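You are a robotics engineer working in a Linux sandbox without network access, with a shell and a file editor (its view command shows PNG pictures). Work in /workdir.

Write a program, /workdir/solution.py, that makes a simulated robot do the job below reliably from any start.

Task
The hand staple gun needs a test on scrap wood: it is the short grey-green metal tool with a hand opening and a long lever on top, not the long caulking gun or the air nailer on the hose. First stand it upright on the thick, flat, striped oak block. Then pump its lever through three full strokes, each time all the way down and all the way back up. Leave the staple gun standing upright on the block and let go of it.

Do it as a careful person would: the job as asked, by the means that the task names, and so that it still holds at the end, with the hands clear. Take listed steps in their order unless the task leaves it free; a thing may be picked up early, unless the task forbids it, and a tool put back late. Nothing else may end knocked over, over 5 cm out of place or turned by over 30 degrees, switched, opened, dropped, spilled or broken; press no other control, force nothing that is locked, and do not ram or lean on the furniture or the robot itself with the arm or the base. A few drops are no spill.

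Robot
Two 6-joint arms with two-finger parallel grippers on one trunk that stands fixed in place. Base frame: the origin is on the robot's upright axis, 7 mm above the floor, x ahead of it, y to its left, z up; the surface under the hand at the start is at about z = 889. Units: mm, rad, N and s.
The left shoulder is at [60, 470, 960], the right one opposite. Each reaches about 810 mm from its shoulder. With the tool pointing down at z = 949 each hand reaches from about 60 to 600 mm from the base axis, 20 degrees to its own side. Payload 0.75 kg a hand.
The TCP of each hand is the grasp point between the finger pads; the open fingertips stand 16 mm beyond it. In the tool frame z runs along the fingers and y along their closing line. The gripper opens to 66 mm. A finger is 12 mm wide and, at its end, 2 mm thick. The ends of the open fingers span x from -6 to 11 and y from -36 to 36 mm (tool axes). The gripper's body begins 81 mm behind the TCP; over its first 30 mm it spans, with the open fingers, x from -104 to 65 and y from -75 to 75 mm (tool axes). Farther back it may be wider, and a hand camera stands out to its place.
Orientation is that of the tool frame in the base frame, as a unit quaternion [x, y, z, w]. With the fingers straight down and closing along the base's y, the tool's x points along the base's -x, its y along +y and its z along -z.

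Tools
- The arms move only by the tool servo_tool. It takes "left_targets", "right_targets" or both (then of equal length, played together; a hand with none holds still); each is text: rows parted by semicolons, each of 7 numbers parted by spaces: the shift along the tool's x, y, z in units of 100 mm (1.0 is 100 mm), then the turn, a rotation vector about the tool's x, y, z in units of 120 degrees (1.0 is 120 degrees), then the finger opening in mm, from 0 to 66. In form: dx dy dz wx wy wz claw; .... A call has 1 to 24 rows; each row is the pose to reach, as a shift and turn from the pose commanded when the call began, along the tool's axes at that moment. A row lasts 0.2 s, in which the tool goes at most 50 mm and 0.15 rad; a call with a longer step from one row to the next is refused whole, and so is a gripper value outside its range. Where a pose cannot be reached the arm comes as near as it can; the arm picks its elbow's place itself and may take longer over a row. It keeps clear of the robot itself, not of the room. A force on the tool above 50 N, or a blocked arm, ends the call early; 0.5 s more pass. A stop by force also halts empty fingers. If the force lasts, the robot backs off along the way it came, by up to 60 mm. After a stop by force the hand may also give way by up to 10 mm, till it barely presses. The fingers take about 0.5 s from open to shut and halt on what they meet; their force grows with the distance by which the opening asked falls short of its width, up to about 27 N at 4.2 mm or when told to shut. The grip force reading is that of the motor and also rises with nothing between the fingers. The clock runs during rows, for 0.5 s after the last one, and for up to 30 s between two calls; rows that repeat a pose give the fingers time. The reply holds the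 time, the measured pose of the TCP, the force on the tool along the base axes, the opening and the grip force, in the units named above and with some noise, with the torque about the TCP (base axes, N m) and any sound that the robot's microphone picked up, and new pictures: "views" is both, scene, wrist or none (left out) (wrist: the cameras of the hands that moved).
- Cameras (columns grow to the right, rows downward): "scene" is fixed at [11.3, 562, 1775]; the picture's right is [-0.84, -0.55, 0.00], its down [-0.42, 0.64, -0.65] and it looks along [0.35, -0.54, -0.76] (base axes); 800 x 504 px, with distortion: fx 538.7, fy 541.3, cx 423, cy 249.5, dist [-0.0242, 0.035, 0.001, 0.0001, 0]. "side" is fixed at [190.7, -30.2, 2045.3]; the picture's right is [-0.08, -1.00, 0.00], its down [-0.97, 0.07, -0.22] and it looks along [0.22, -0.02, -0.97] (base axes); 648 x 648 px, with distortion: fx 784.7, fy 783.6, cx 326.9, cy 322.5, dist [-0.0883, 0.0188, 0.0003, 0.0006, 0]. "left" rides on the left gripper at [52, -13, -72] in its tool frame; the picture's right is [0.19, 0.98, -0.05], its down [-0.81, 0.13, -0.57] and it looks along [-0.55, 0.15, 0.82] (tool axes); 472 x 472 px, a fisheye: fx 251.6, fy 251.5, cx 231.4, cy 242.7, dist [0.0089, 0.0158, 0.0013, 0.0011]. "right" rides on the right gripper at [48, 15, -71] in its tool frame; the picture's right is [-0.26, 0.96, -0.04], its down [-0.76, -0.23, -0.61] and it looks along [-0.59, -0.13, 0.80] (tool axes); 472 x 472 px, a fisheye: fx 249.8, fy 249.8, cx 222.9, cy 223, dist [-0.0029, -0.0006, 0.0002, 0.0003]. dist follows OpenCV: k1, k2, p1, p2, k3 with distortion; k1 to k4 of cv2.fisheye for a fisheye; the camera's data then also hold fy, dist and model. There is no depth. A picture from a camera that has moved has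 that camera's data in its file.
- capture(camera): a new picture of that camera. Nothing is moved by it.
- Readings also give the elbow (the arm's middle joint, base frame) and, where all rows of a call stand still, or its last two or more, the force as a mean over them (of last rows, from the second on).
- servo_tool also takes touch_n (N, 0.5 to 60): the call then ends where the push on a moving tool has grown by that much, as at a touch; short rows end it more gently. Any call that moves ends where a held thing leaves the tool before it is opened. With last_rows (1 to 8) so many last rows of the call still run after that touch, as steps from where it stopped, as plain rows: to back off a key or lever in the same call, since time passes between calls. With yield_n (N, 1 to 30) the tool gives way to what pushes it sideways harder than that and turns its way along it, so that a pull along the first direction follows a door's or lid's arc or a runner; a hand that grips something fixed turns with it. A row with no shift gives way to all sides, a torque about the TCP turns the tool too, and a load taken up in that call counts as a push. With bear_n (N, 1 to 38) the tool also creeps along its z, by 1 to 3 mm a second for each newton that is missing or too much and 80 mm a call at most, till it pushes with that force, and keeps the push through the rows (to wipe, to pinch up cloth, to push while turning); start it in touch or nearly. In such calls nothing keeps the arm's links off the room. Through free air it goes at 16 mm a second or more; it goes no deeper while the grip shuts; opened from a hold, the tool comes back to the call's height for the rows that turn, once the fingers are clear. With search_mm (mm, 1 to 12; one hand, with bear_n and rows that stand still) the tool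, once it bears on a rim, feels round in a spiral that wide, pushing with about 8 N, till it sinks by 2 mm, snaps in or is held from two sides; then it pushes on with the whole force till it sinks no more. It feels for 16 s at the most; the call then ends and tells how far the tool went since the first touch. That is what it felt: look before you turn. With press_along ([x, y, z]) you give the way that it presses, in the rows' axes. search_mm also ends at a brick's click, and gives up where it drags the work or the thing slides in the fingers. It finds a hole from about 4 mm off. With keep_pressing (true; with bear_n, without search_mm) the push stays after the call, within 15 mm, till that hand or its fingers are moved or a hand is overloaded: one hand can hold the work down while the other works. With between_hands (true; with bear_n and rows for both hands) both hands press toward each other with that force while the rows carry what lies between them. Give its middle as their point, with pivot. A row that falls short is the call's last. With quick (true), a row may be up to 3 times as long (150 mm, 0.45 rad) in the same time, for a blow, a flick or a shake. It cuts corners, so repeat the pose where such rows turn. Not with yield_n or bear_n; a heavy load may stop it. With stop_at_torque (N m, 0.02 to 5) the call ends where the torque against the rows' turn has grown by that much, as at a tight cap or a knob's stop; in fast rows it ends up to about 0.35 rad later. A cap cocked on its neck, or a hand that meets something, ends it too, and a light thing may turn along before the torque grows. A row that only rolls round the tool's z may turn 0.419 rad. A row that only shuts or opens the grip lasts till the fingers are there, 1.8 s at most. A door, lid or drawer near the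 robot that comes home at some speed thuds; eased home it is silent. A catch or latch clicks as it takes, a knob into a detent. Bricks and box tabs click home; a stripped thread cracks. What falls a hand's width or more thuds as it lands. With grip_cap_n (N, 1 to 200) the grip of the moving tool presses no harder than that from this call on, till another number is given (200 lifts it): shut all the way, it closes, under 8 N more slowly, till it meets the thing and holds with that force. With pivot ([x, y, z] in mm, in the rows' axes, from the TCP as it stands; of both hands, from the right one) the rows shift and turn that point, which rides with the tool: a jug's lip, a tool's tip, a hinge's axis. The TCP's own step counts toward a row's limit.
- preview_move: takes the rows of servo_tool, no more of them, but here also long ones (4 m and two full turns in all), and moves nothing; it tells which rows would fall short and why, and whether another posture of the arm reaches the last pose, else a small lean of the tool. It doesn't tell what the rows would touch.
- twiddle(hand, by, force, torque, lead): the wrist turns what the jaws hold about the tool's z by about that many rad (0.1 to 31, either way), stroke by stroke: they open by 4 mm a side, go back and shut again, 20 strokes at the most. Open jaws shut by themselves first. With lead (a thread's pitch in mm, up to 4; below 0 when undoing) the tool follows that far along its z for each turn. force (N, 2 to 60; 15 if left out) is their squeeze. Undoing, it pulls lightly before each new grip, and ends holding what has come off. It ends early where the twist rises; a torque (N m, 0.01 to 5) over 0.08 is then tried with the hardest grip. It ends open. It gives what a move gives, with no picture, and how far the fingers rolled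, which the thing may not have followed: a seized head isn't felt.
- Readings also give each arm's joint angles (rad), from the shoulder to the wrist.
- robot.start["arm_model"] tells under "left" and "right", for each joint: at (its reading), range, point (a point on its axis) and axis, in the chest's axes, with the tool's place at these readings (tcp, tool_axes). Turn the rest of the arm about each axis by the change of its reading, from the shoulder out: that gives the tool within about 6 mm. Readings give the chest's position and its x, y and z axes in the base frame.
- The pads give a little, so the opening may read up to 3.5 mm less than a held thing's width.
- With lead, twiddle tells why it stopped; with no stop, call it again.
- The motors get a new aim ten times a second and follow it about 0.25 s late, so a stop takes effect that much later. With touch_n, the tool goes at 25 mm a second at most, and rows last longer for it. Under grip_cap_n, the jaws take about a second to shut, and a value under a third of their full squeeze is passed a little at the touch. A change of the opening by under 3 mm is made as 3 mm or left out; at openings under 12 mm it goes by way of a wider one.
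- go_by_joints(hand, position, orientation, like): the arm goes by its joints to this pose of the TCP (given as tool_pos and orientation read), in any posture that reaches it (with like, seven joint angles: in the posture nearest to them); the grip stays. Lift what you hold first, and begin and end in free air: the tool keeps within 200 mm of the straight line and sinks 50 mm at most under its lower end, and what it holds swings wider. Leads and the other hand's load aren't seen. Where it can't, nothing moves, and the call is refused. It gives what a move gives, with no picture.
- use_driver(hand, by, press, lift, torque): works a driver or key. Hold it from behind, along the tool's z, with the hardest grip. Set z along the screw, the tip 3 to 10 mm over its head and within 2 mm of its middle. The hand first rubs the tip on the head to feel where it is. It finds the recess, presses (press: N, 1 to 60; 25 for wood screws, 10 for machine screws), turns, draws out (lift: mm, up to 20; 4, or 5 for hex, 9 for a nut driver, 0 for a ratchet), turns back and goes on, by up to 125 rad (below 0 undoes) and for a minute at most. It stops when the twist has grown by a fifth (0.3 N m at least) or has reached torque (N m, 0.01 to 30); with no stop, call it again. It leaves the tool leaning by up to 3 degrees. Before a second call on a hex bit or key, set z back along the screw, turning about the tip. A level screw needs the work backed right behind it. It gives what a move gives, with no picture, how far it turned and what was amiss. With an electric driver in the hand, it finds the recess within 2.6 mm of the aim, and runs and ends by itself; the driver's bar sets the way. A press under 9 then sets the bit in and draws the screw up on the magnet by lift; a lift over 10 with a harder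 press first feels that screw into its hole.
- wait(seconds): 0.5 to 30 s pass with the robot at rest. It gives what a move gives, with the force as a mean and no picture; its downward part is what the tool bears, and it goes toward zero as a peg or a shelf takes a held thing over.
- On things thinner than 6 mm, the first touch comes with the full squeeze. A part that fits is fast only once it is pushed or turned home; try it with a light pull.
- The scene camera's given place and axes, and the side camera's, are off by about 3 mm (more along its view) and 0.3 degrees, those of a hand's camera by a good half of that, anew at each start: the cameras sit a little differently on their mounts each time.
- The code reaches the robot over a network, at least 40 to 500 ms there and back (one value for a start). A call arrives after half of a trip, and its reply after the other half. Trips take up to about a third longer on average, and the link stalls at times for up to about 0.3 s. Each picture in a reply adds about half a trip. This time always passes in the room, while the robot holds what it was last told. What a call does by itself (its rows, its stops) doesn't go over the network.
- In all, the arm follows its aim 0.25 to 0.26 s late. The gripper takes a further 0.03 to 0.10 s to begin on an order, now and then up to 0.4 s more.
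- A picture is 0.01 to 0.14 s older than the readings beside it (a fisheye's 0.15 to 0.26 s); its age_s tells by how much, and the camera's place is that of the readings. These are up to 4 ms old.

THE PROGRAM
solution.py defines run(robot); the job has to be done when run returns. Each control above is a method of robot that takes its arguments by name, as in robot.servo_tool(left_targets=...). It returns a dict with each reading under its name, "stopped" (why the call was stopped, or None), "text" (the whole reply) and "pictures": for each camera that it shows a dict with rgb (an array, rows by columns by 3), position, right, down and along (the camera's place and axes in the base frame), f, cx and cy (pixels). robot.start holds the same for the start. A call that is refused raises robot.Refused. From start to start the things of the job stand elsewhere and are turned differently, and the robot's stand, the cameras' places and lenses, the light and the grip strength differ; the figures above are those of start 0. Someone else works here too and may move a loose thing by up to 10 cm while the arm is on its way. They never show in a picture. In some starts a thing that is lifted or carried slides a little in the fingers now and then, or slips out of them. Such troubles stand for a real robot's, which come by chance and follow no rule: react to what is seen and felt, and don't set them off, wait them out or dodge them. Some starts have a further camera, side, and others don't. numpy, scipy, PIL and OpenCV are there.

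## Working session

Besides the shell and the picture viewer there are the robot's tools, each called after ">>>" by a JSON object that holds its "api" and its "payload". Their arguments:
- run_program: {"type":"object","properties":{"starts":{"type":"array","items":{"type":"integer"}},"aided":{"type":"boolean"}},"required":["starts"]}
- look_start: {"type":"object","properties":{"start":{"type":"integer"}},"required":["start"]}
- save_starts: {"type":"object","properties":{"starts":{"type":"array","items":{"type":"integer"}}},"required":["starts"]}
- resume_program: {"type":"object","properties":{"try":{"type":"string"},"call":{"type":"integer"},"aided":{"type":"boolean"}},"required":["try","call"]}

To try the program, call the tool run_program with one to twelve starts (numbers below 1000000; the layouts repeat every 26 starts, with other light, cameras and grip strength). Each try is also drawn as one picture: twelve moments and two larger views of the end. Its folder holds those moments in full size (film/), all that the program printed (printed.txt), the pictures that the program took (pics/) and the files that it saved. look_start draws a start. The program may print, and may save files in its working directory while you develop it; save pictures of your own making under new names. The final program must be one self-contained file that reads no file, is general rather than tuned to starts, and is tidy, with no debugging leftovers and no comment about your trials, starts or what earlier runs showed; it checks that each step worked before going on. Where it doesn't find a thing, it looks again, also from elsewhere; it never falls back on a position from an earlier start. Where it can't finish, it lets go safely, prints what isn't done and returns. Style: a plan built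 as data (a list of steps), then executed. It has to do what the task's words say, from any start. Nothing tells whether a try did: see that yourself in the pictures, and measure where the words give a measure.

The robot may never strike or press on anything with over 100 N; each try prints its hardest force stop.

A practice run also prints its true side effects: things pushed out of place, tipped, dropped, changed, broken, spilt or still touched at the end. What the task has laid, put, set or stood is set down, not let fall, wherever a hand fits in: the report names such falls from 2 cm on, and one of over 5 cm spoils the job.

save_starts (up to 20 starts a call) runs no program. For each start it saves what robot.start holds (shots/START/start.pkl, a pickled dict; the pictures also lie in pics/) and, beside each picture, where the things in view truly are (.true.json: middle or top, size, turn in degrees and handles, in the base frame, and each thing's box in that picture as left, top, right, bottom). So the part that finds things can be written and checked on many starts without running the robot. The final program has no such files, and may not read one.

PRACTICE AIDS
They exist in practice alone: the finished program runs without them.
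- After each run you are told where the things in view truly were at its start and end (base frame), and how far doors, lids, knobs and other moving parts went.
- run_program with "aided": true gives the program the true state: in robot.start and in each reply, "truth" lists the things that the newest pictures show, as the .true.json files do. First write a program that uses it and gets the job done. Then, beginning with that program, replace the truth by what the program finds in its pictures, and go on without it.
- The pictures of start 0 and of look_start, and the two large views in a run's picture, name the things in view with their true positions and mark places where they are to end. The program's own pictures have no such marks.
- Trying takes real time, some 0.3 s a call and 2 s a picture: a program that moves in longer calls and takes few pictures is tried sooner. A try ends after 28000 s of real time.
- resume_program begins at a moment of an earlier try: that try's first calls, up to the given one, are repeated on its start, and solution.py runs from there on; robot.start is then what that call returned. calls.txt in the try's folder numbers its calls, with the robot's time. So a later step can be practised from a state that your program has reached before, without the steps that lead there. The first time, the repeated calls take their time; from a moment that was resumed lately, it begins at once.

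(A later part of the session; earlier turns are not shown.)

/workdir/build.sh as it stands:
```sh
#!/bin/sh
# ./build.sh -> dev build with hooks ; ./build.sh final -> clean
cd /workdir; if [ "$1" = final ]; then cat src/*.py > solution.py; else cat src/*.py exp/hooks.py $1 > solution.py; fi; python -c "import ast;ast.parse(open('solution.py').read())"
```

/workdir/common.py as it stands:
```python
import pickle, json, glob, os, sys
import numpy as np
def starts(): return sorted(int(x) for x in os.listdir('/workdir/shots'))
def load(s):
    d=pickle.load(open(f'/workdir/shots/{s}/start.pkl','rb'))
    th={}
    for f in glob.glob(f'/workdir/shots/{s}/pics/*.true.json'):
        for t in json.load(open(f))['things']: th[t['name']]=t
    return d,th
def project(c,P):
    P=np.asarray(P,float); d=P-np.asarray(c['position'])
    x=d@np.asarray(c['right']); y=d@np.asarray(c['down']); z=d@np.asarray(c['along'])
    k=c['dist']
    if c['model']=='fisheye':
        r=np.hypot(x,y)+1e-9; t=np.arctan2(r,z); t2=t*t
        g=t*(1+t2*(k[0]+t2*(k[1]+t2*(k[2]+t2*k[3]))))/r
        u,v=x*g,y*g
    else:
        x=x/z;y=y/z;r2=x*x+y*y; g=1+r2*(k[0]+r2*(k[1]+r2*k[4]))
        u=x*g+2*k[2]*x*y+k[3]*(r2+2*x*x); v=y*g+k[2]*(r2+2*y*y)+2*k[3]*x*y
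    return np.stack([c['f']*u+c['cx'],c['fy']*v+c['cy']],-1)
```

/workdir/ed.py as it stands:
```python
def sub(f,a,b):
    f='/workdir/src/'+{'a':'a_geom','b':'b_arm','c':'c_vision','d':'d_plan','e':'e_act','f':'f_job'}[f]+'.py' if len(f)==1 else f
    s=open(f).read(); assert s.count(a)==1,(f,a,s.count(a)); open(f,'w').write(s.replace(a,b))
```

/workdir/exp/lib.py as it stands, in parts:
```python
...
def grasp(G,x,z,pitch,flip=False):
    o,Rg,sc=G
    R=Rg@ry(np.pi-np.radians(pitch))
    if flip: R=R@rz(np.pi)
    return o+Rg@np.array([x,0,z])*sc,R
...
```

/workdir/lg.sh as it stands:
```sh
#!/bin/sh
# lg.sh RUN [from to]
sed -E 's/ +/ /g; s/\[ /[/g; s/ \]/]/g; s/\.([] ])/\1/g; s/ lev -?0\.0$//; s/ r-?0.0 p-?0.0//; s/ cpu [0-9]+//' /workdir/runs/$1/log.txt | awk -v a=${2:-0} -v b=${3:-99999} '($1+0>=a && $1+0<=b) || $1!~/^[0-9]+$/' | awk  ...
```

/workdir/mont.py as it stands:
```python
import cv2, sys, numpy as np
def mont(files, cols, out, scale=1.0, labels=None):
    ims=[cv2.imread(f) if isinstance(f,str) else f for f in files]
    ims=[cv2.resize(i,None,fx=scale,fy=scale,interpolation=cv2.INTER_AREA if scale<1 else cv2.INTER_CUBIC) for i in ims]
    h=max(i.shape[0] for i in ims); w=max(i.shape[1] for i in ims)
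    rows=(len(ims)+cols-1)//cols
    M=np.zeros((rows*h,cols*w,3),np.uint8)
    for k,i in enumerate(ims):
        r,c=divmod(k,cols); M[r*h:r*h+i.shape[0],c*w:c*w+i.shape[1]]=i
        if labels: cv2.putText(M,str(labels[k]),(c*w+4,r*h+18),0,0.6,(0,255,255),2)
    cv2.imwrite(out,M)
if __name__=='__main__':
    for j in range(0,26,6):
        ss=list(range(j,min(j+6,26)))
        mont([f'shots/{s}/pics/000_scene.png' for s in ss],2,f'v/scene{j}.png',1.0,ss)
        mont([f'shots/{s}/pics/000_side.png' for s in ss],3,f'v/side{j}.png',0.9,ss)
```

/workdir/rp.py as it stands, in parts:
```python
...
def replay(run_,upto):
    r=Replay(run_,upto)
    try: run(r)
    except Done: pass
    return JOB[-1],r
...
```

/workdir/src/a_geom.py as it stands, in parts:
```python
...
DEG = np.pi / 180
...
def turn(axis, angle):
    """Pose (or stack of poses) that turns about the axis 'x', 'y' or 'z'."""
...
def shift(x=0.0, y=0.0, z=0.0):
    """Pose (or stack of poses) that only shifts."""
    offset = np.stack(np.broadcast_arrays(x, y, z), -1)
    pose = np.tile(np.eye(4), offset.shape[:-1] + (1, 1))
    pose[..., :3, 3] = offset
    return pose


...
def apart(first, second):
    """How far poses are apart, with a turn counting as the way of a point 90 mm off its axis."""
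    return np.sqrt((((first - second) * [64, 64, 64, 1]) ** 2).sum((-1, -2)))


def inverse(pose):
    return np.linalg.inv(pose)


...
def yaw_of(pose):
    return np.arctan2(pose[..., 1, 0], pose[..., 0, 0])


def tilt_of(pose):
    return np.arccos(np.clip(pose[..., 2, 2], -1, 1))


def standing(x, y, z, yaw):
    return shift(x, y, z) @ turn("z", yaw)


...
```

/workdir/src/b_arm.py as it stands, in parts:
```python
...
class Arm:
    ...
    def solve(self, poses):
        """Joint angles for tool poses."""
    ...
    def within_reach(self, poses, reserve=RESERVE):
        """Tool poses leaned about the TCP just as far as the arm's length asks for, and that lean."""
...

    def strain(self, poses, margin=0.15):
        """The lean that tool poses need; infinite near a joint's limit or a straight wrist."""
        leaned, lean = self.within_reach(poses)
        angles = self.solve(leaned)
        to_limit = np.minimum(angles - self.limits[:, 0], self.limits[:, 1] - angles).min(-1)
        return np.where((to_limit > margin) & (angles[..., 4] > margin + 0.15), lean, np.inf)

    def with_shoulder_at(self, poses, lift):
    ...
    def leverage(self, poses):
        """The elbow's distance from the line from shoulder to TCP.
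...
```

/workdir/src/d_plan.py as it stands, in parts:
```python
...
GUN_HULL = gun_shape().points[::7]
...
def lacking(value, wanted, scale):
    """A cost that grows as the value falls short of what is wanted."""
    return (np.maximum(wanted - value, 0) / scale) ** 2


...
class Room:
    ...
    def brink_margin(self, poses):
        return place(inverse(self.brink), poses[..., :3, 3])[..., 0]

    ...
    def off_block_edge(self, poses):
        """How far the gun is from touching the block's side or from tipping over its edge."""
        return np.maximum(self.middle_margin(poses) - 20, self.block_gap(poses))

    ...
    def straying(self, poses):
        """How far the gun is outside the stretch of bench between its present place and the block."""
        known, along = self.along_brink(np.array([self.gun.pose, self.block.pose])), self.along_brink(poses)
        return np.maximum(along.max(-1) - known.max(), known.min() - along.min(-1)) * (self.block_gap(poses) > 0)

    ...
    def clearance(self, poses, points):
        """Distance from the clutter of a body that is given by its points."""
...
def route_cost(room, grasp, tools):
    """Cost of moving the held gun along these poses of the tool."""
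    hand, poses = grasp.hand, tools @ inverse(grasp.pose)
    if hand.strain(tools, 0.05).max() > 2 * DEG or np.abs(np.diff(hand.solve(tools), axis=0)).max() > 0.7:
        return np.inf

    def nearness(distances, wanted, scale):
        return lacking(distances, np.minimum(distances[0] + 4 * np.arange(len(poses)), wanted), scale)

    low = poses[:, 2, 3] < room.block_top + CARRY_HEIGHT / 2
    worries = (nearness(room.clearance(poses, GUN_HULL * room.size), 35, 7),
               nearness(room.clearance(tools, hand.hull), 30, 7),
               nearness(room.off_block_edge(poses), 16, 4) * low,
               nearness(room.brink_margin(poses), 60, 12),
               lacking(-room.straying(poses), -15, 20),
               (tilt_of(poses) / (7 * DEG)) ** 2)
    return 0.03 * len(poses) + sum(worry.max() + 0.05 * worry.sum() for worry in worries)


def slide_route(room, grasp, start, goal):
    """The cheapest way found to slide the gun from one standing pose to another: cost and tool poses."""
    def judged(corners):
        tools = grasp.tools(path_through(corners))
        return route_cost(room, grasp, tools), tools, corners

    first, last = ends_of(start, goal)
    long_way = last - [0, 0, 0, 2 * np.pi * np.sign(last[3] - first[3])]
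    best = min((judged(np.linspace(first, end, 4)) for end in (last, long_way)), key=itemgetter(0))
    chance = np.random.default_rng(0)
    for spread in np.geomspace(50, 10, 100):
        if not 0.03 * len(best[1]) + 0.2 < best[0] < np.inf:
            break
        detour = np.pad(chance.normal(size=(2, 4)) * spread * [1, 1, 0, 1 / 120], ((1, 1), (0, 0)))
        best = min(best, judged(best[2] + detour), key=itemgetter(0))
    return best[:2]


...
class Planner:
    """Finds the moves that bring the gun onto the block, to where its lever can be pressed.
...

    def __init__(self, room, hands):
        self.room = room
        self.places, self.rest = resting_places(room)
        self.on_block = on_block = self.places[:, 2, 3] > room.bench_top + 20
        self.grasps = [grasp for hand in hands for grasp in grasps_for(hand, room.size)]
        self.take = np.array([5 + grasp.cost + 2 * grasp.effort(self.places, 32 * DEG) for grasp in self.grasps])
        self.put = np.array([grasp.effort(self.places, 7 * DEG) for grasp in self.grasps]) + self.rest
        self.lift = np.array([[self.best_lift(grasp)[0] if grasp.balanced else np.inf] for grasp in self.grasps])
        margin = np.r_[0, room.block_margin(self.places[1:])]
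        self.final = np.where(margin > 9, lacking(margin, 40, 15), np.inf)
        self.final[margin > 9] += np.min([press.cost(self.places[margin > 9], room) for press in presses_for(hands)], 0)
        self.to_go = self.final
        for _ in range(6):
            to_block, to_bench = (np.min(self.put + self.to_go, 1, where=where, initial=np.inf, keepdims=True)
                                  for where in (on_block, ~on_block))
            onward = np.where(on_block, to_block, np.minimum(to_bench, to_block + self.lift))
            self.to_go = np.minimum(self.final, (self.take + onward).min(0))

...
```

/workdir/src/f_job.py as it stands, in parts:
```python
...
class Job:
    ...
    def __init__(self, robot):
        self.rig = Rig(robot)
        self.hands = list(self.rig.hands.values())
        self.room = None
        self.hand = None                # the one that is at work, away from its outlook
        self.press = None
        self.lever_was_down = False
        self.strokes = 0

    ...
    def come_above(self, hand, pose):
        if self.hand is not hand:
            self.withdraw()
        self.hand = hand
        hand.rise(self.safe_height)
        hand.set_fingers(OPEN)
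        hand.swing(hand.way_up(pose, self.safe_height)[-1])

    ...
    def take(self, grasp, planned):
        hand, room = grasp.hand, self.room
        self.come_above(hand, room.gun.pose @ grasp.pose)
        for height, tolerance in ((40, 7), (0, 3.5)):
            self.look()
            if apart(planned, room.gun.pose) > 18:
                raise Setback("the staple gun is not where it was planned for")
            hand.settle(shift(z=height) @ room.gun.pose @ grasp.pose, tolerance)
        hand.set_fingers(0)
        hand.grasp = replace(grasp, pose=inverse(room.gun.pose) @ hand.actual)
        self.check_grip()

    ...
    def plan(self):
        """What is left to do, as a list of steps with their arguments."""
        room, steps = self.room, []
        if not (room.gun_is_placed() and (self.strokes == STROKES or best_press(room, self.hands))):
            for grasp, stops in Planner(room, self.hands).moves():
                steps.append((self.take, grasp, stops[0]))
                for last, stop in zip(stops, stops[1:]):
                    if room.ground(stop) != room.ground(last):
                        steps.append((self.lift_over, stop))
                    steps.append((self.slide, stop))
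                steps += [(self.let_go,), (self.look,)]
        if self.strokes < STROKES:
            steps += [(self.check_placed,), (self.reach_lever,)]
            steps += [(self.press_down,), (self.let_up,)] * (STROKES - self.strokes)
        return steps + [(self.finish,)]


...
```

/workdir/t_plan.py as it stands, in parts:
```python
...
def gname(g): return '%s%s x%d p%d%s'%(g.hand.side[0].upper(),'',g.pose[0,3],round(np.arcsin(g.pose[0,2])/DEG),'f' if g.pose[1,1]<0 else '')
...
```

View /workdir/v/a.png

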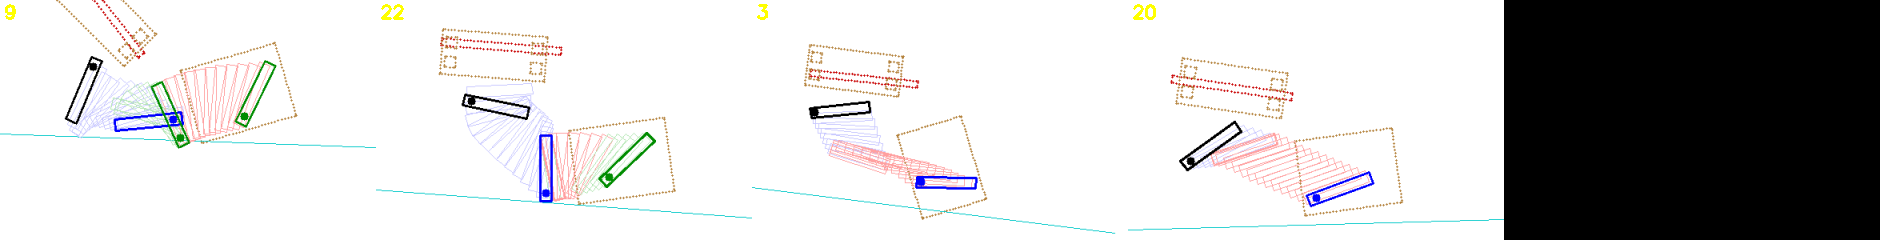

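```bash
cd /workdir && ./lg.sh 024_start295 97 215 | grep -v "^[0-9]* mv . z1[23]" | cut -c1-190; ./lg.sh 024_start269 60 150 | grep -E "STEP|!!|g[23][0-9] \|" | cut -c1-150
```

```text
97 look [650.1 48.2 972.6] y-105.8 r-0.0 p-1.1 err [6.5 4.4 -3.2] 0.2 sup sc0.87/26 si0.62/45 le0.85/59 ri0.69/20 blk 0.93 lv0 skew [10.4 -14.2 2 2.5 0.2 -1.7] | T [644 45 1037] y-106.0 t0
97 STEP slide [650.7 50.2 971.1 -105.8]
102 look [650 48 973.3] y-105.8 r-0.0 p-1.3 err [6.4 4.4 -2.5] 0.2 sup sc0.87/26 si0.67/45 le0.84/59 ri0.73/20 blk 0.93 lv0 skew [10.1 -14.5 1.9 2.5 0.2 -1.7] 
102 STEP let_go
103 mv r z1074.8 d96 L17 F-11,1,-1 g66 
108 look [651.1 49.5 971.1] y-105.4 err [7.1 4.5 -4.7] 0.6 sup sc0.85/25 si0.65/49 le0.86/57 ri0.72/21 blk 0.91 lv0 skew [11.3 -14.5 2 2.5 0.2 -1.4] 
123 look [650.6 49.3 971.1] y-106.0 err [6.6 4.3 -4.7] 0.0 sup sc0.89/48 si0.68/55 le0.85/60 ri0.80/34 blk 0.95 lv0 skew 
123 STEP take R x67 p-68f [650.6 49.3 971.1 -106]
129 look [650.5 48.9 971.1] y-105.7 err [6.5 3.9 -4.7] 0.3 sup sc0.67/9 si0.71/55 le0.86/60 ri0.80/33 blk 0.93 lv0 skew [2.5 -12.3 -4.2 3.5 -0.8 -0.5] 
130 mv r z1111.7 e-1,3,-5 d101 L13 F-30,7,-5 g66 
135 look [650.5 49.2 971.1] y-105.9 err [6.5 4.2 -4.7] 0.1 sup sc0.81/19 si0.62/51 le0.85/59 ri0.73/40 blk 0.93 lv0 skew [7.5 -13.2 0.5 2.5 -0 -1.1] 
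136 mv r z1073.1 e-1,1,-4 d103 L7 F5,0,5 g66 
137 mv r z1074.5 e-2,0,-5 d103 L41 F2,0,-5 g66 
138 mv r z1074.8 d103 L41 F21,-4,0 g34 | T [645 45 1037] y-106.0 t0
138 STEP slide [631 -19.3 971.1 -156]
143 look [651.6 47.4 972.5] y-105.8 r-0.0 p-1.3 err [7 3.7 -3.3] 0.2 sup sc0.86/23 si0.68/43 le0.85/59 ri0.74/33 blk 0.94 lv0 skew [8.7 -13.6 3 2.9 0.3 -1] 
143 !! SETBACK in slide there is no clear way for the staple gun
143 STEP get_clear
143 STEP set_down
143 STEP lower [631.5 -17.2 1077 -105.6]
144 mv r z1076.9 e0,0,6 d103 L21 F30,-6,8 g33 | T [646 44 1037] y-106.0 t0
145 mv r z1076.8 e-1,0,12 d102 L15 F23,-4,7 g33 | T [646 44 1037] y-107.0 t0
150 look [652.7 47.5 973.7] y-106.5 r0.3 p-1.1 err [6.8 4.7 -2] 0.5 sup sc0.87/24 si0.69/43 le0.85/59 ri0.67/33 blk 0.94 lv0 skew [8.4 -14.1 4.3 3 0.9 -1.3] 
150 STEP slide [652.8 49.6 971.1 -106.5]
155 look [652.3 47.4 973.6] y-106.7 r0.1 p-1.3 err [6.5 4.7 -2.2] 0.3 sup sc0.87/24 si0.73/44 le0.84/59 ri0.72/33 blk 0.94 lv0 skew [8.5 -14 4.3 3 0.9 -1.3] 
155 STEP let_go
156 mv r z1075.8 d102 L18 F17,-3,3 g66 
161 look [653.1 48.3 971.1] y-106.4 err [7.1 4.3 -4.7] 0.6 sup sc0.84/23 si0.62/49 le0.87/57 ri0.75/39 blk 0.94 lv0 skew [9.6 -13.7 1.9 2.9 0.3 -1.1] 
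176 look [652.6 48.5 971.1] y-106.8 err [6.6 4.5 -4.7] 0.2 sup sc0.88/47 si0.75/55 le0.86/60 ri0.84/33 blk 0.95 lv0 skew 
176 STEP take R x67 p-68f [652.6 48.5 971.1 -106.8]
182 look [652.6 48 971.1] y-106.6 err [6.6 4 -4.7] 0.4 sup sc0.69/10 si0.68/55 le0.85/60 ri0.79/33 blk 0.93 lv0 skew [2.4 -13.3 -4.8 3.6 -0.9 -0.5] 
183 mv r z1110.6 e-1,3,-6 d102 L14 F-26,6,-4 g66 
188 look [652.6 48.5 971.1] y-106.8 err [6.6 4.5 -4.7] 0.2 sup sc0.81/18 si0.73/51 le0.86/59 ri0.81/40 blk 0.93 lv0 skew [7.4 -12.7 0.1 2.4 -0.1 -1.1] 
189 mv r z1072.6 e0,1,-4 d103 L13 F-30,6,-4 g66 
190 mv r z1085.9 e-1,2,6 d103 L30 F-13,3,-7 g66 
191 mv r z1081.4 e-2,2,8 d103 L8 F4,0,4 g66 
192 mv r z1073.2 e-3,1,3 d103 L13 F8,-2,4 g66 
193 mv r z1072.3 d103 L14 F-31,6,0 g33 | T [647 44 1037] y-106.0 t0
193 STEP slide [613.1 -19.6 971.1 -156]
198 look [653.2 46.4 973.2] y-106.6 r-0.1 p-1.5 err [6.7 3.9 -2.5] -0.6 sup sc0.87/24 si0.71/44 le0.85/59 ri0.73/33 blk 0.94 lv0 skew [8.1 -13.4 2 2.9 0.1 -1.3] 
198 !! SETBACK in slide there is no clear way for the staple gun
198 STEP get_clear
198 STEP set_down
198 STEP lower [632.1 -18.5 1073.9 -105.3]
199 mv r z1073.6 e0,0,6 d103 L21 F26,-6,6 g33 
200 mv r z1073.8 e0,0,12 d102 L15 F-9,2,0 g33 | T [648 43 1037] y-107.0 t0
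205 look [654.5 46.2 973.4] y-107.0 r0.3 p-1.2 err [6.6 4.5 -2.3] 0.0 sup sc0.86/24 si0.68/44 le0.84/59 ri0.63/34 blk 0.94 lv0 skew [8.7 -14.2 3.9 3.1 0.8 -1.4] 
205 STEP slide [654.6 48.4 971.1 -107]
210 look [654.4 46.2 973.6] y-107.0 r0.3 p-1.2 err [6.5 4.5 -2.1] 0.0 sup sc0.87/24 si0.67/45 le0.85/59 ri0.60/33 blk 0.94 lv0 skew [8.8 -14.2 3.9 3.1 0.9 -1.4] 
210 STEP let_go
211 mv r z1069.5 d102 L22 F10,-2,3 g66 
73 mv r z1082.0 d92 L11 F3,0,4 g33 | T [642 50 1038] y-99.0 t6
73 STEP slide [631.8 -24.2 969.3 -156]
77 !! SETBACK in slide there is no clear way for the staple gun
77 STEP get_clear
77 STEP set_down
78 mv r z1083.1 e6,-5,0 d92 L26 F14,-5,1 g33 | T [643 50 1038] y-99.0 t6
78 STEP lower [620.3 -20.7 1081.8 -70.6]
80 mv r z1082.9 e6,-4,12 d90 L15 F28,-8,8 g33 | T [643 50 1038] y-100.0 t6
84 STEP slide [637.3 54.1 969.3 -96.6]
89 mv r z1083.8 e0,-2,-1 d89 L46 F31,-7,-2 g33 | T [640 49 1038] y-101.0 t2
89 STEP lower [627.8 -20 1082.8 -90]
90 mv r z1081.7 e-1,-2,4 d88 L23 F27,-7,4 g33 | T [641 49 1037] y-101.0 t1
91 mv r z1081.4 e-2,-1,10 d88 L17 F29,-7,5 g33 | T [640 48 1037] y-102.0 t1
95 STEP let_go
114 STEP take R x67 p-68f [645.3 48.4 969.3 -102.2]
126 mv r z1072.9 d101 L10 F-30,7,0 g33 | T [643 47 1037] y-103.0 t0
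126 STEP slide [625.7 -24.2 969.3 -156]
130 !! SETBACK in slide there is no clear way for the staple gun
130 STEP get_clear
130 STEP set_down
130 STEP lower [625.1 -21 1075.7 -102.7]
131 mv r z1075.3 e0,0,6 d101 L21 F27,-7,6 g33 | T [643 47 1037] y-104.0 t0
132 mv r z1075.1 e-1,0,11 d100 L15 F29,-7,9 g33 | T [644 47 1037] y-104.0 t0
136 STEP slide [647.1 47.8 969.3 -105.2]
140 STEP let_go
```

```bash
cd /workdir && cat > t1.py <<'EOF'
from rp import *
j,r=replay('024_start295',12)
from t_plan import gname
h=j.hands[1]; print(h.limits,h.upper,h.fore,h.tool,j.room.size)
room=j.room
for pit in (48,56,64,72,80):
    pose=shift(68*room.size,0,102*room.size)@turn('y',np.pi+pit*DEG)@turn('z',np.pi)@shift(z=6)
    for x,y in ((630,-17),(600,-17),(570,-17),(570,-60),(550,-80)):
        o=[]
        for yaw in range(-80,-181,-15):
            G=standing(x,y,room.bench_top,yaw*DEG)@shift(-68*room.size); T,l=h.within_reach(G@pose); q=h.solve(T)
            o.append('l%2d b%.2f d%3d'%(l/DEG,q[4],h.leverage(T)))
        print(pit,x,y,' | '.join(o))
EOF
python t1.py
```

```text
[[-3.05  3.05]
 [-1.82  1.22]
 [ 0.03  3.11]
 [-3.05  3.05]
 [-1.83  2.2 ]
 [-3.05  3.05]] 305.8949329426691 300.0069499194977 199.80965942616487 1.0675779773894163
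48 630 -17 l37 b0.73 d104 | l28 b0.71 d108 | l21 b0.68 d113 | l16 b0.66 d117 | l14 b0.64 d119 | l15 b0.65 d117 | l20 b0.67 d113
48 600 -17 l29 b0.90 d112 | l20 b0.88 d117 | l13 b0.85 d122 | l 8 b0.83 d127 | l 6 b0.82 d129 | l 8 b0.83 d127 | l13 b0.85 d122
48 570 -17 l21 b1.04 d118 | l12 b1.02 d123 | l 5 b1.00 d130 | l 1 b0.98 d135 | l 0 b0.96 d138 | l 1 b0.98 d134 | l 7 b1.00 d128
48 570 -60 l15 b1.21 d122 | l 6 b1.19 d128 | l 0 b1.14 d140 | l 0 b0.92 d171 | l 0 b0.83 d180 | l 0 b0.89 d174 | l 0 b1.09 d147
48 550 -80 l 8 b1.37 d126 | l 0 b1.33 d136 | l 0 b1.04 d180 | l 0 b0.84 d201 | l 0 b0.75 d208 | l 0 b0.81 d203 | l 0 b0.99 d185
56 630 -17 l34 b0.75 d 98 | l24 b0.72 d103 | l15 b0.69 d109 | l 9 b0.66 d115 | l 6 b0.64 d118 | l 8 b0.65 d116 | l13 b0.68 d110
56 600 -17 l25 b0.92 d105 | l15 b0.89 d111 | l 6 b0.86 d118 | l 0 b0.83 d126 | l 0 b0.76 d136 | l 0 b0.83 d126 | l 6 b0.86 d118
56 570 -17 l17 b1.06 d111 | l 7 b1.04 d118 | l 0 b0.98 d130 | l 0 b0.73 d162 | l 0 b0.65 d170 | l 0 b0.77 d158 | l 0 b1.01 d124
56 570 -60 l12 b1.23 d114 | l 1 b1.21 d122 | l 0 b0.94 d165 | l 0 b0.68 d190 | l 0 b0.57 d199 | l 0 b0.65 d193 | l 0 b0.89 d171
56 550 -80 l 5 b1.38 d118 | l 0 b1.19 d156 | l 0 b0.88 d194 | l 0 b0.63 d214 | l 0 b0.50 d221 | l 0 b0.59 d217 | l 0 b0.83 d199
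64 630 -17 l31 b0.77 d 91 | l19 b0.74 d 97 | l 9 b0.70 d104 | l 2 b0.66 d113 | l 0 b0.58 d124 | l 0 b0.65 d115 | l 7 b0.69 d106
64 600 -17 l22 b0.94 d 97 | l11 b0.91 d104 | l 1 b0.87 d113 | l 0 b0.60 d149 | l 0 b0.47 d160 | l 0 b0.60 d149 | l 1 b0.87 d113
64 570 -17 l14 b1.08 d102 | l 3 b1.05 d110 | l 0 b0.79 d152 | l 0 b0.51 d178 | l 0 b0.39 d185 | l 0 b0.56 d175 | l 0 b0.87 d143
64 570 -60 l 9 b1.25 d105 | l 0 b1.14 d130 | l 0 b0.80 d178 | l 0 b0.50 d201 | l 0 b0.32 d209 | l 0 b0.46 d203 | l 0 b0.75 d183
64 550 -80 l 1 b1.41 d108 | l 0 b1.10 d166 | l 0 b0.78 d202 | l 0 b0.47 d222 | l 0 b0.26 d228 | l 0 b0.41 d224 | l 0 b0.71 d207
72 630 -17 l28 b0.80 d 84 | l16 b0.77 d 89 | l 4 b0.72 d 98 | l 0 b0.51 d127 | l 0 b0.30 d143 | l 0 b0.45 d133 | l 2 b0.71 d100
72 600 -17 l19 b0.97 d 88 | l 7 b0.93 d 96 | l 0 b0.76 d128 | l 0 b0.42 d161 | l 0 b0.21 d171 | l 0 b0.42 d161 | l 0 b0.76 d128
72 570 -17 l11 b1.11 d 92 | l 0 b1.05 d108 | l 0 b0.69 d162 | l 0 b0.35 d185 | l 0 b0.15 d192 | l 0 b0.42 d182 | l 0 b0.76 d153
72 570 -60 l 6 b1.28 d 94 | l 0 b1.07 d139 | l 0 b0.73 d183 | l 0 b0.39 d205 | l 0 b0.09 d213 | l 0 b0.34 d207 | l 0 b0.68 d187
72 550 -80 l 0 b1.40 d105 | l 0 b1.06 d169 | l 0 b0.73 d204 | l 0 b0.39 d224 | l 0 b0.05 d231 | l 0 b0.32 d226 | l 0 b0.66 d209
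80 630 -17 l26 b0.82 d 75 | l13 b0.80 d 81 | l 0 b0.76 d 89 | l 0 b0.40 d135 | l 0 b0.06 d149 | l 0 b0.32 d140 | l 0 b0.68 d103
80 600 -17 l17 b0.99 d 78 | l 3 b0.96 d 85 | l 0 b0.70 d134 | l 0 b0.35 d164 | l 0 b0.02 d173 | l 0 b0.35 d164 | l 0 b0.70 d134
80 570 -17 l 8 b1.14 d 81 | l 0 b1.00 d115 | l 0 b0.66 d163 | l 0 b0.32 d186 | l 0 b0.09 d192 | l 0 b0.39 d183 | l 0 b0.73 d156
80 570 -60 l 3 b1.30 d 82 | l 0 b1.05 d141 | l 0 b0.73 d182 | l 0 b0.40 d204 | l 0 b0.15 d212 | l 0 b0.35 d206 | l 0 b0.68 d187
80 550 -80 l 0 b1.38 d108 | l 0 b1.06 d168 | l 0 b0.75 d202 | l 0 b0.43 d222 | l 0 b0.20 d229 | l 0 b0.37 d224 | l 0 b0.69 d207
```

```bash
cd /workdir && cat > t1.py <<'EOF'
from rp import *
import dev
from t_plan import gname
def explain(room,grasp,tools):
    hand, poses = grasp.hand, tools @ inverse(grasp.pose); q=hand.solve(tools)
    print(' strain',hand.strain(tools,0.05).max()/DEG,'dq',np.abs(np.diff(q,axis=0)).max(),'bend',q[:,4].min(),'q3',q[:,3].min(),q[:,3].max(),'q5',q[:,5].min(),q[:,5].max())
    print(' clear',room.clearance(poses, GUN_HULL * room.size).min(),room.clearance(tools, hand.hull).min(),'edge',room.off_block_edge(poses).min(),'brink',room.brink_margin(poses).min(),'stray',room.straying(poses).max(),'tilt',tilt_of(poses).max()/DEG)
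_sr=dev.slide_route
def sr(room,grasp,a,b):
    c,t=_sr(room,grasp,a,b)
    if sys._getframe(1).f_code.co_name=='slide' and c>10: print(c,gname(grasp),grasp.pose,yaw_of(a)/DEG,yaw_of(b)/DEG); explain(room,grasp,t); print(grasp.hand.solve(t))
    return c,t
dev.slide_route=sr
j,r=replay('024_start295',143)
EOF
python t1.py
```

```text
inf R x73 p-74f [[  0.24  -0.13  -0.96  73.64]
 [  0.13  -0.98   0.17   0.41]
 [ -0.96  -0.16  -0.21 105.39]
 [  0.     0.     0.     1.  ]] -95.88358109548798 -156.0
 strain inf dq 5.078529918070997 bend 0.06928127456725211 q3 -3.090628661119681 1.957121983818359 q5 -2.151055903819759 2.9274740142512377
 clear 92.9920481048098 148.38213457143922 edge 27.12429567314561 brink 49.41782946499711 stray 2.342408364349808 tilt 1.5088110182727754
[[ 0.48  0.91  0.59  1.25  0.81 -1.47]
 [ 0.49  0.81  0.77  1.27  0.75 -1.52]
 [ 0.51  0.71  0.96  1.34  0.61 -1.6 ]
 [ 0.54  0.63  1.1   1.42  0.49 -1.68]
 [ 0.57  0.57  1.21  1.51  0.37 -1.75]
 [ 0.61  0.52  1.29  1.65  0.25 -1.87]
 [ 0.65  0.48  1.36  1.96  0.13 -2.15]
 [ 0.69  0.46  1.4  -3.09  0.07  2.93]
 [ 0.73  0.44  1.43 -2.1   0.15  1.97]
 [ 0.78  0.43  1.44 -1.85  0.27  1.76]
 [ 0.82  0.43  1.43 -1.73  0.39  1.67]
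 [ 0.86  0.45  1.41 -1.65  0.51  1.62]
 [ 0.9   0.47  1.38 -1.58  0.63  1.58]]Traceback (most recent call last):
  File "/workdir/t1.py", line 14, in <module>
    j,r=replay('024_start295',143)
        ~~~~~~^^^^^^^^^^^^^^^^^^^^
  File "/workdir/rp.py", line 33, in replay
    try: run(r)
         ~~~^^^
  File "/workdir/src/f_job.py", line 359, in run
    job.get_clear()
    ~~~~~~~~~~~~~^^
  File "/workdir/src/f_job.py", line 332, in get_clear
    self.let_go()
    ~~~~~~~~~~~^^
  File "/workdir/src/f_job.py", line 235, in let_go
    self.look()
    ~~~~~~~~~^^
  File "/workdir/src/f_job.py", line 78, in look
    room, views = self.room, self.rig.views([*self.rig.fixed_cameras, *SIDES])
                             ~~~~~~~~~~~~~~^^^^^^^^^^^^^^^^^^^^^^^^^^^^^^^^^^^
  File "/workdir/src/e_act.py", line 171, in views
    view = View(name, self.robot.capture(camera=name)["pictures"][name], parts)
                      ~~~~~~~~~~~~~~~~~~~~~~~~~~~~~~~~~~~~~~~~~~~^^^^^^
KeyError: 'left'
```

```bash
cd /workdir && sed -i 's/^j,r=replay/exec(open("old\/src_v5\/f_job.py").read().replace("class Job:","class Job5:").split("def run(")[0],dev.__dict__); Job.get_clear=dev.Job5.get_clear\nj,r=replay/' t1.py && python t1.py | tail -18
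```

```text
 [ 0.86  0.45  1.41 -1.65  0.51  1.62]
 [ 0.9   0.47  1.38 -1.58  0.63  1.58]]
inf R x69 p-72f [[  0.28  -0.11  -0.95  69.96]
 [  0.    -0.99   0.11  -1.66]
 [ -0.96  -0.03  -0.28 105.91]
 [  0.     0.     0.     1.  ]] -105.25604415233131 -156.0
 strain inf dq 1.2852441111541024 bend 0.08378995680762687 q3 -1.368494131667296 1.1080551048538083 q5 -1.223559688438704 1.4710739756390725
 clear 76.40918533683045 148.38156418499375 edge 27.40398057613453 brink 66.24093253423757 stray 0.7321757233498261 tilt 0.5165891543668966
[[ 0.51  0.89  0.59  1.06  0.76 -1.16]
 [ 0.53  0.76  0.83  1.09  0.61 -1.21]
 [ 0.56  0.66  1.    1.11  0.46 -1.22]
 [ 0.6   0.6   1.12  1.09  0.32 -1.18]
 [ 0.64  0.55  1.2   0.95  0.19 -1.02]
 [ 0.68  0.51  1.26  0.21  0.08 -0.24]
 [ 0.72  0.49  1.3  -1.04  0.14  1.04]
 [ 0.77  0.48  1.31 -1.3   0.27  1.34]
 [ 0.81  0.48  1.31 -1.36  0.4   1.43]
 [ 0.85  0.5   1.28 -1.37  0.53  1.47]]
```

```bash
cd /workdir && cat > e1.py <<'EOF'
from ed import *
sub('b','''    def strain(self, poses, margin=0.15):
        """The lean that tool poses need; infinite near a joint's limit or a straight wrist."""
        leaned, lean = self.within_reach(poses)
        angles = self.solve(leaned)
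        to_limit = np.minimum(angles - self.limits[:, 0], self.limits[:, 1] - angles).min(-1)
        return np.where((to_limit > margin) & (angles[..., 4] > margin + 0.15), lean, np.inf)
''','''    def to_limit(self, angles):
        return np.minimum(angles - self.limits[:, 0], self.limits[:, 1] - angles).min(-1)

    def strain(self, poses):
        """The lean that tool poses need; infinite near a joint's limit or a straight wrist."""
        leaned, lean = self.within_reach(poses)
        angles = self.solve(leaned)
        return np.where((self.to_limit(angles) > 0.15) & (angles[..., 4] > 0.3), lean, np.inf)
''')
sub('d','''    if hand.strain(tools, 0.05).max() > 2 * DEG or np.abs(np.diff(hand.solve(tools), axis=0)).max() > 0.7:
        return np.inf
''','''    angles = hand.solve(tools)
''')
sub('d','''               (tilt_of(poses) / (7 * DEG)) ** 2)
''','''               (tilt_of(poses) / (7 * DEG)) ** 2,
               (hand.within_reach(tools)[1] / DEG) ** 4,
               lacking(hand.to_limit(angles), 0.15, 0.025),
               lacking(angles[:, 4], 0.42, 0.08),
               lacking(-np.abs(np.diff(angles, axis=0)), -0.4, 0.1))
''')
sub('d','''< best[0] < np.inf:''','''< best[0] < 300:''')
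sub('d','''    def __init__(self, room, hands):
        self.room = room
''','''    def __init__(self, room, hands, tried=()):
        self.room = room
''')
sub('d','''        self.put = np.array(''','''        for (number, grasp), other in product(enumerate(self.grasps), tried):
            self.take[number] += 2 * (grasp.hand is other.hand and apart(grasp.pose, other.pose) < 20)
        self.put = np.array(''')
sub('f','''Planner(room, self.hands)''','''Planner(room, self.hands, self.tried)''')
sub('f','''        self.press = None
''','''        self.tried = []                 # grasps; after a setback, others are preferred
        self.press = None
''')
sub('f','''        self.come_above(hand, room.gun.pose @ grasp.pose)
''','''        self.tried.append(grasp)
        self.come_above(hand, room.gun.pose @ grasp.pose)
''')
EOF
python e1.py; time python t_plan.py
```

```text
0: 5s | R x66 p-48 l0 d178 s127/c0.4/t0 | R x11 p-40 l0 d211 H236/c0.8/t0 s138/c0.5/t0 | m38 press r 24 0 c0.3
1: 4s | L x-75 p32 l-0 d252 s107/c0.4/t0 | R x10 p-48 l0 d197 H236/c0.8/t0 s98/c0.3/t0 | m36 press r 36 0 c1.7
2: 4s | L x10 p-32f l-0 d225 s189/c0.8/t0 H244/c0.9/t0 | m41 press r 12 0 c0.8
3: 5s | L x18 p-48 l-0 d153 s153/c0.5/t0 H255/c0.9/t0 | m11 press r 12 0 c0.9
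4: 4s | L x-71 p16 l0 d202 s161/c1.9/t5 | R x10 p-32f l-0 d198 H232/c1.3/t0 s65/c0.2/t0 | m39 press r 36 0 c1.2
5: 4s | L x13 p0f l-0 d222 s190/c0.6/t0 | R x11 p-16 l0 d192 s88/c0.3/t0 H238/c0.9/t0 | m34 press r 0 0 c0.4
6: 5s | L x18 p-48f l-0 d280 s148/c0.5/t0 H199/c0.8/t0 | m19 press r 24 0 c1.7
7: 4s | R x-75 p64 l0 d175 s90/c0.5/t0 | L x12 p-32f l-0 d185 s177/c0.8/t0 | R x20 p-56 l0 d180 s85/c0.3/t0 H229/c0.8/t0 s101/c0.3/t0 | m38 press r 36 0 c1.1
8: 4s | L x17 p-64 l0 d259 s126/c0.4/t0 H247/c1.1/t0 | m24 press r 24 0 c1.7
9: 4s | L x-76 p64 l0 d230 s221/c1.5/t3 | R x67 p-63f l-0 d105 s122/c5.3/t13 | R x19 p-72 l0 d176 H264/c1.8/t0 | m12 press r 48 90 c9.1
10: 4s | L x17 p16 l0 d199 s116/c0.5/t0 | R x21 p-48 l0 d180 s60/c0.2/t0 H248/c0.9/t0 s123/c0.4/t0 | m39 press r 24 0 c0.5
11: 3s | L x18 p-41f l0 d134 s138/c0.5/t2 H193/c0.7/t0 | m16 press r 36 0 c2.4
12: 4s | L x10 p-48 l-0 d209 s169/c0.5/t0 H237/c0.8/t0 | R x15 p8 l-0 d182 s142/c0.5/t0 | m37 press r 12 0 c0.3
13: 6s | L x19 p-56f l-0 d300 s270/c0.8/t0 H229/c0.8/t0 | m37 press r 54 0 c2.9
14: 4s | L x11 p-24 l0 d174 s217/c1.0/t0 H179/c0.7/t0 | m24 press r 24 0 c1.4
15: 4s | R x12 p-32f l-0 d205 s237/c0.7/t0 H208/c0.8/t0 s61/c0.2/t0 | m38 press r 24 0 c0.5
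16: 4s | R x-77 p32 l-0 d182 s201/c0.6/t0 | R x16 p16 l0 d190 H170/c1.4/t5 s21/c0.1/t0 | m43 press r 24 0 c0.2
17: 3s | L x-3 p40f l0 d285 H289/c1.0/t0 | m31 press l 36 0 c0.8
18: 5s | L x11 p-40f l-0 d229 s212/c0.6/t0 | R x10 p-48 l0 d183 s56/c0.2/t0 H189/c0.7/t0 s114/c0.4/t0 | m37 press r 24 0 c0.5
19: 3s | L x-72 p8 l-0 d207 s158/c0.7/t0 | R x11 p-24f l-0 d190 s158/c0.5/t0 H248/c0.9/t0 | m42 press r 0 0 c0.2
20: 4s | L x19 p-72 l0 d260 s96/c0.3/t0 H290/c1.0/t0 | m14 press r 36 0 c1.9
21: 3s | L x13 p0 l0 d229 s100/c0.3/t0 | L x8 p-56 l0 d185 H213/c0.8/t0 s49/c0.2/t0 | m34 press r 36 0 c1.9
22: 5s | L x67 p-45f l0 d122 s261/c6.6/t16 | R x11 p-40 l0 d188 s28/c0.1/t0 H142/c0.6/t0 s92/c0.3/t0 | m38 press r 24 0 c1.6
23: 5s | L x66 p-26f l0 d144 s317/c1.8/t7 | R x10 p-40f l-0 d183 s19/c0.1/t0 H144/c0.6/t0 s146/c0.5/t0 | m37 press r 36 0 c1.1
24: 3s | L x20 p-56 l-0 d217 s174/c0.5/t0 H196/c0.7/t0 | m27 press r 24 0 c1.7
25: 3s | L x13 p-8 l0 d183 s86/c0.3/t0 | R x10 p-48 l0 d185 s115/c0.4/t0 H150/c0.6/t0 s110/c0.4/t0 | m42 press r 36 0 c0.9
real	0m58.210s
user	1m54.284s
sys	0m0.802s
```

```bash
cd /workdir && ./build.sh
```

```text
(no output)
```

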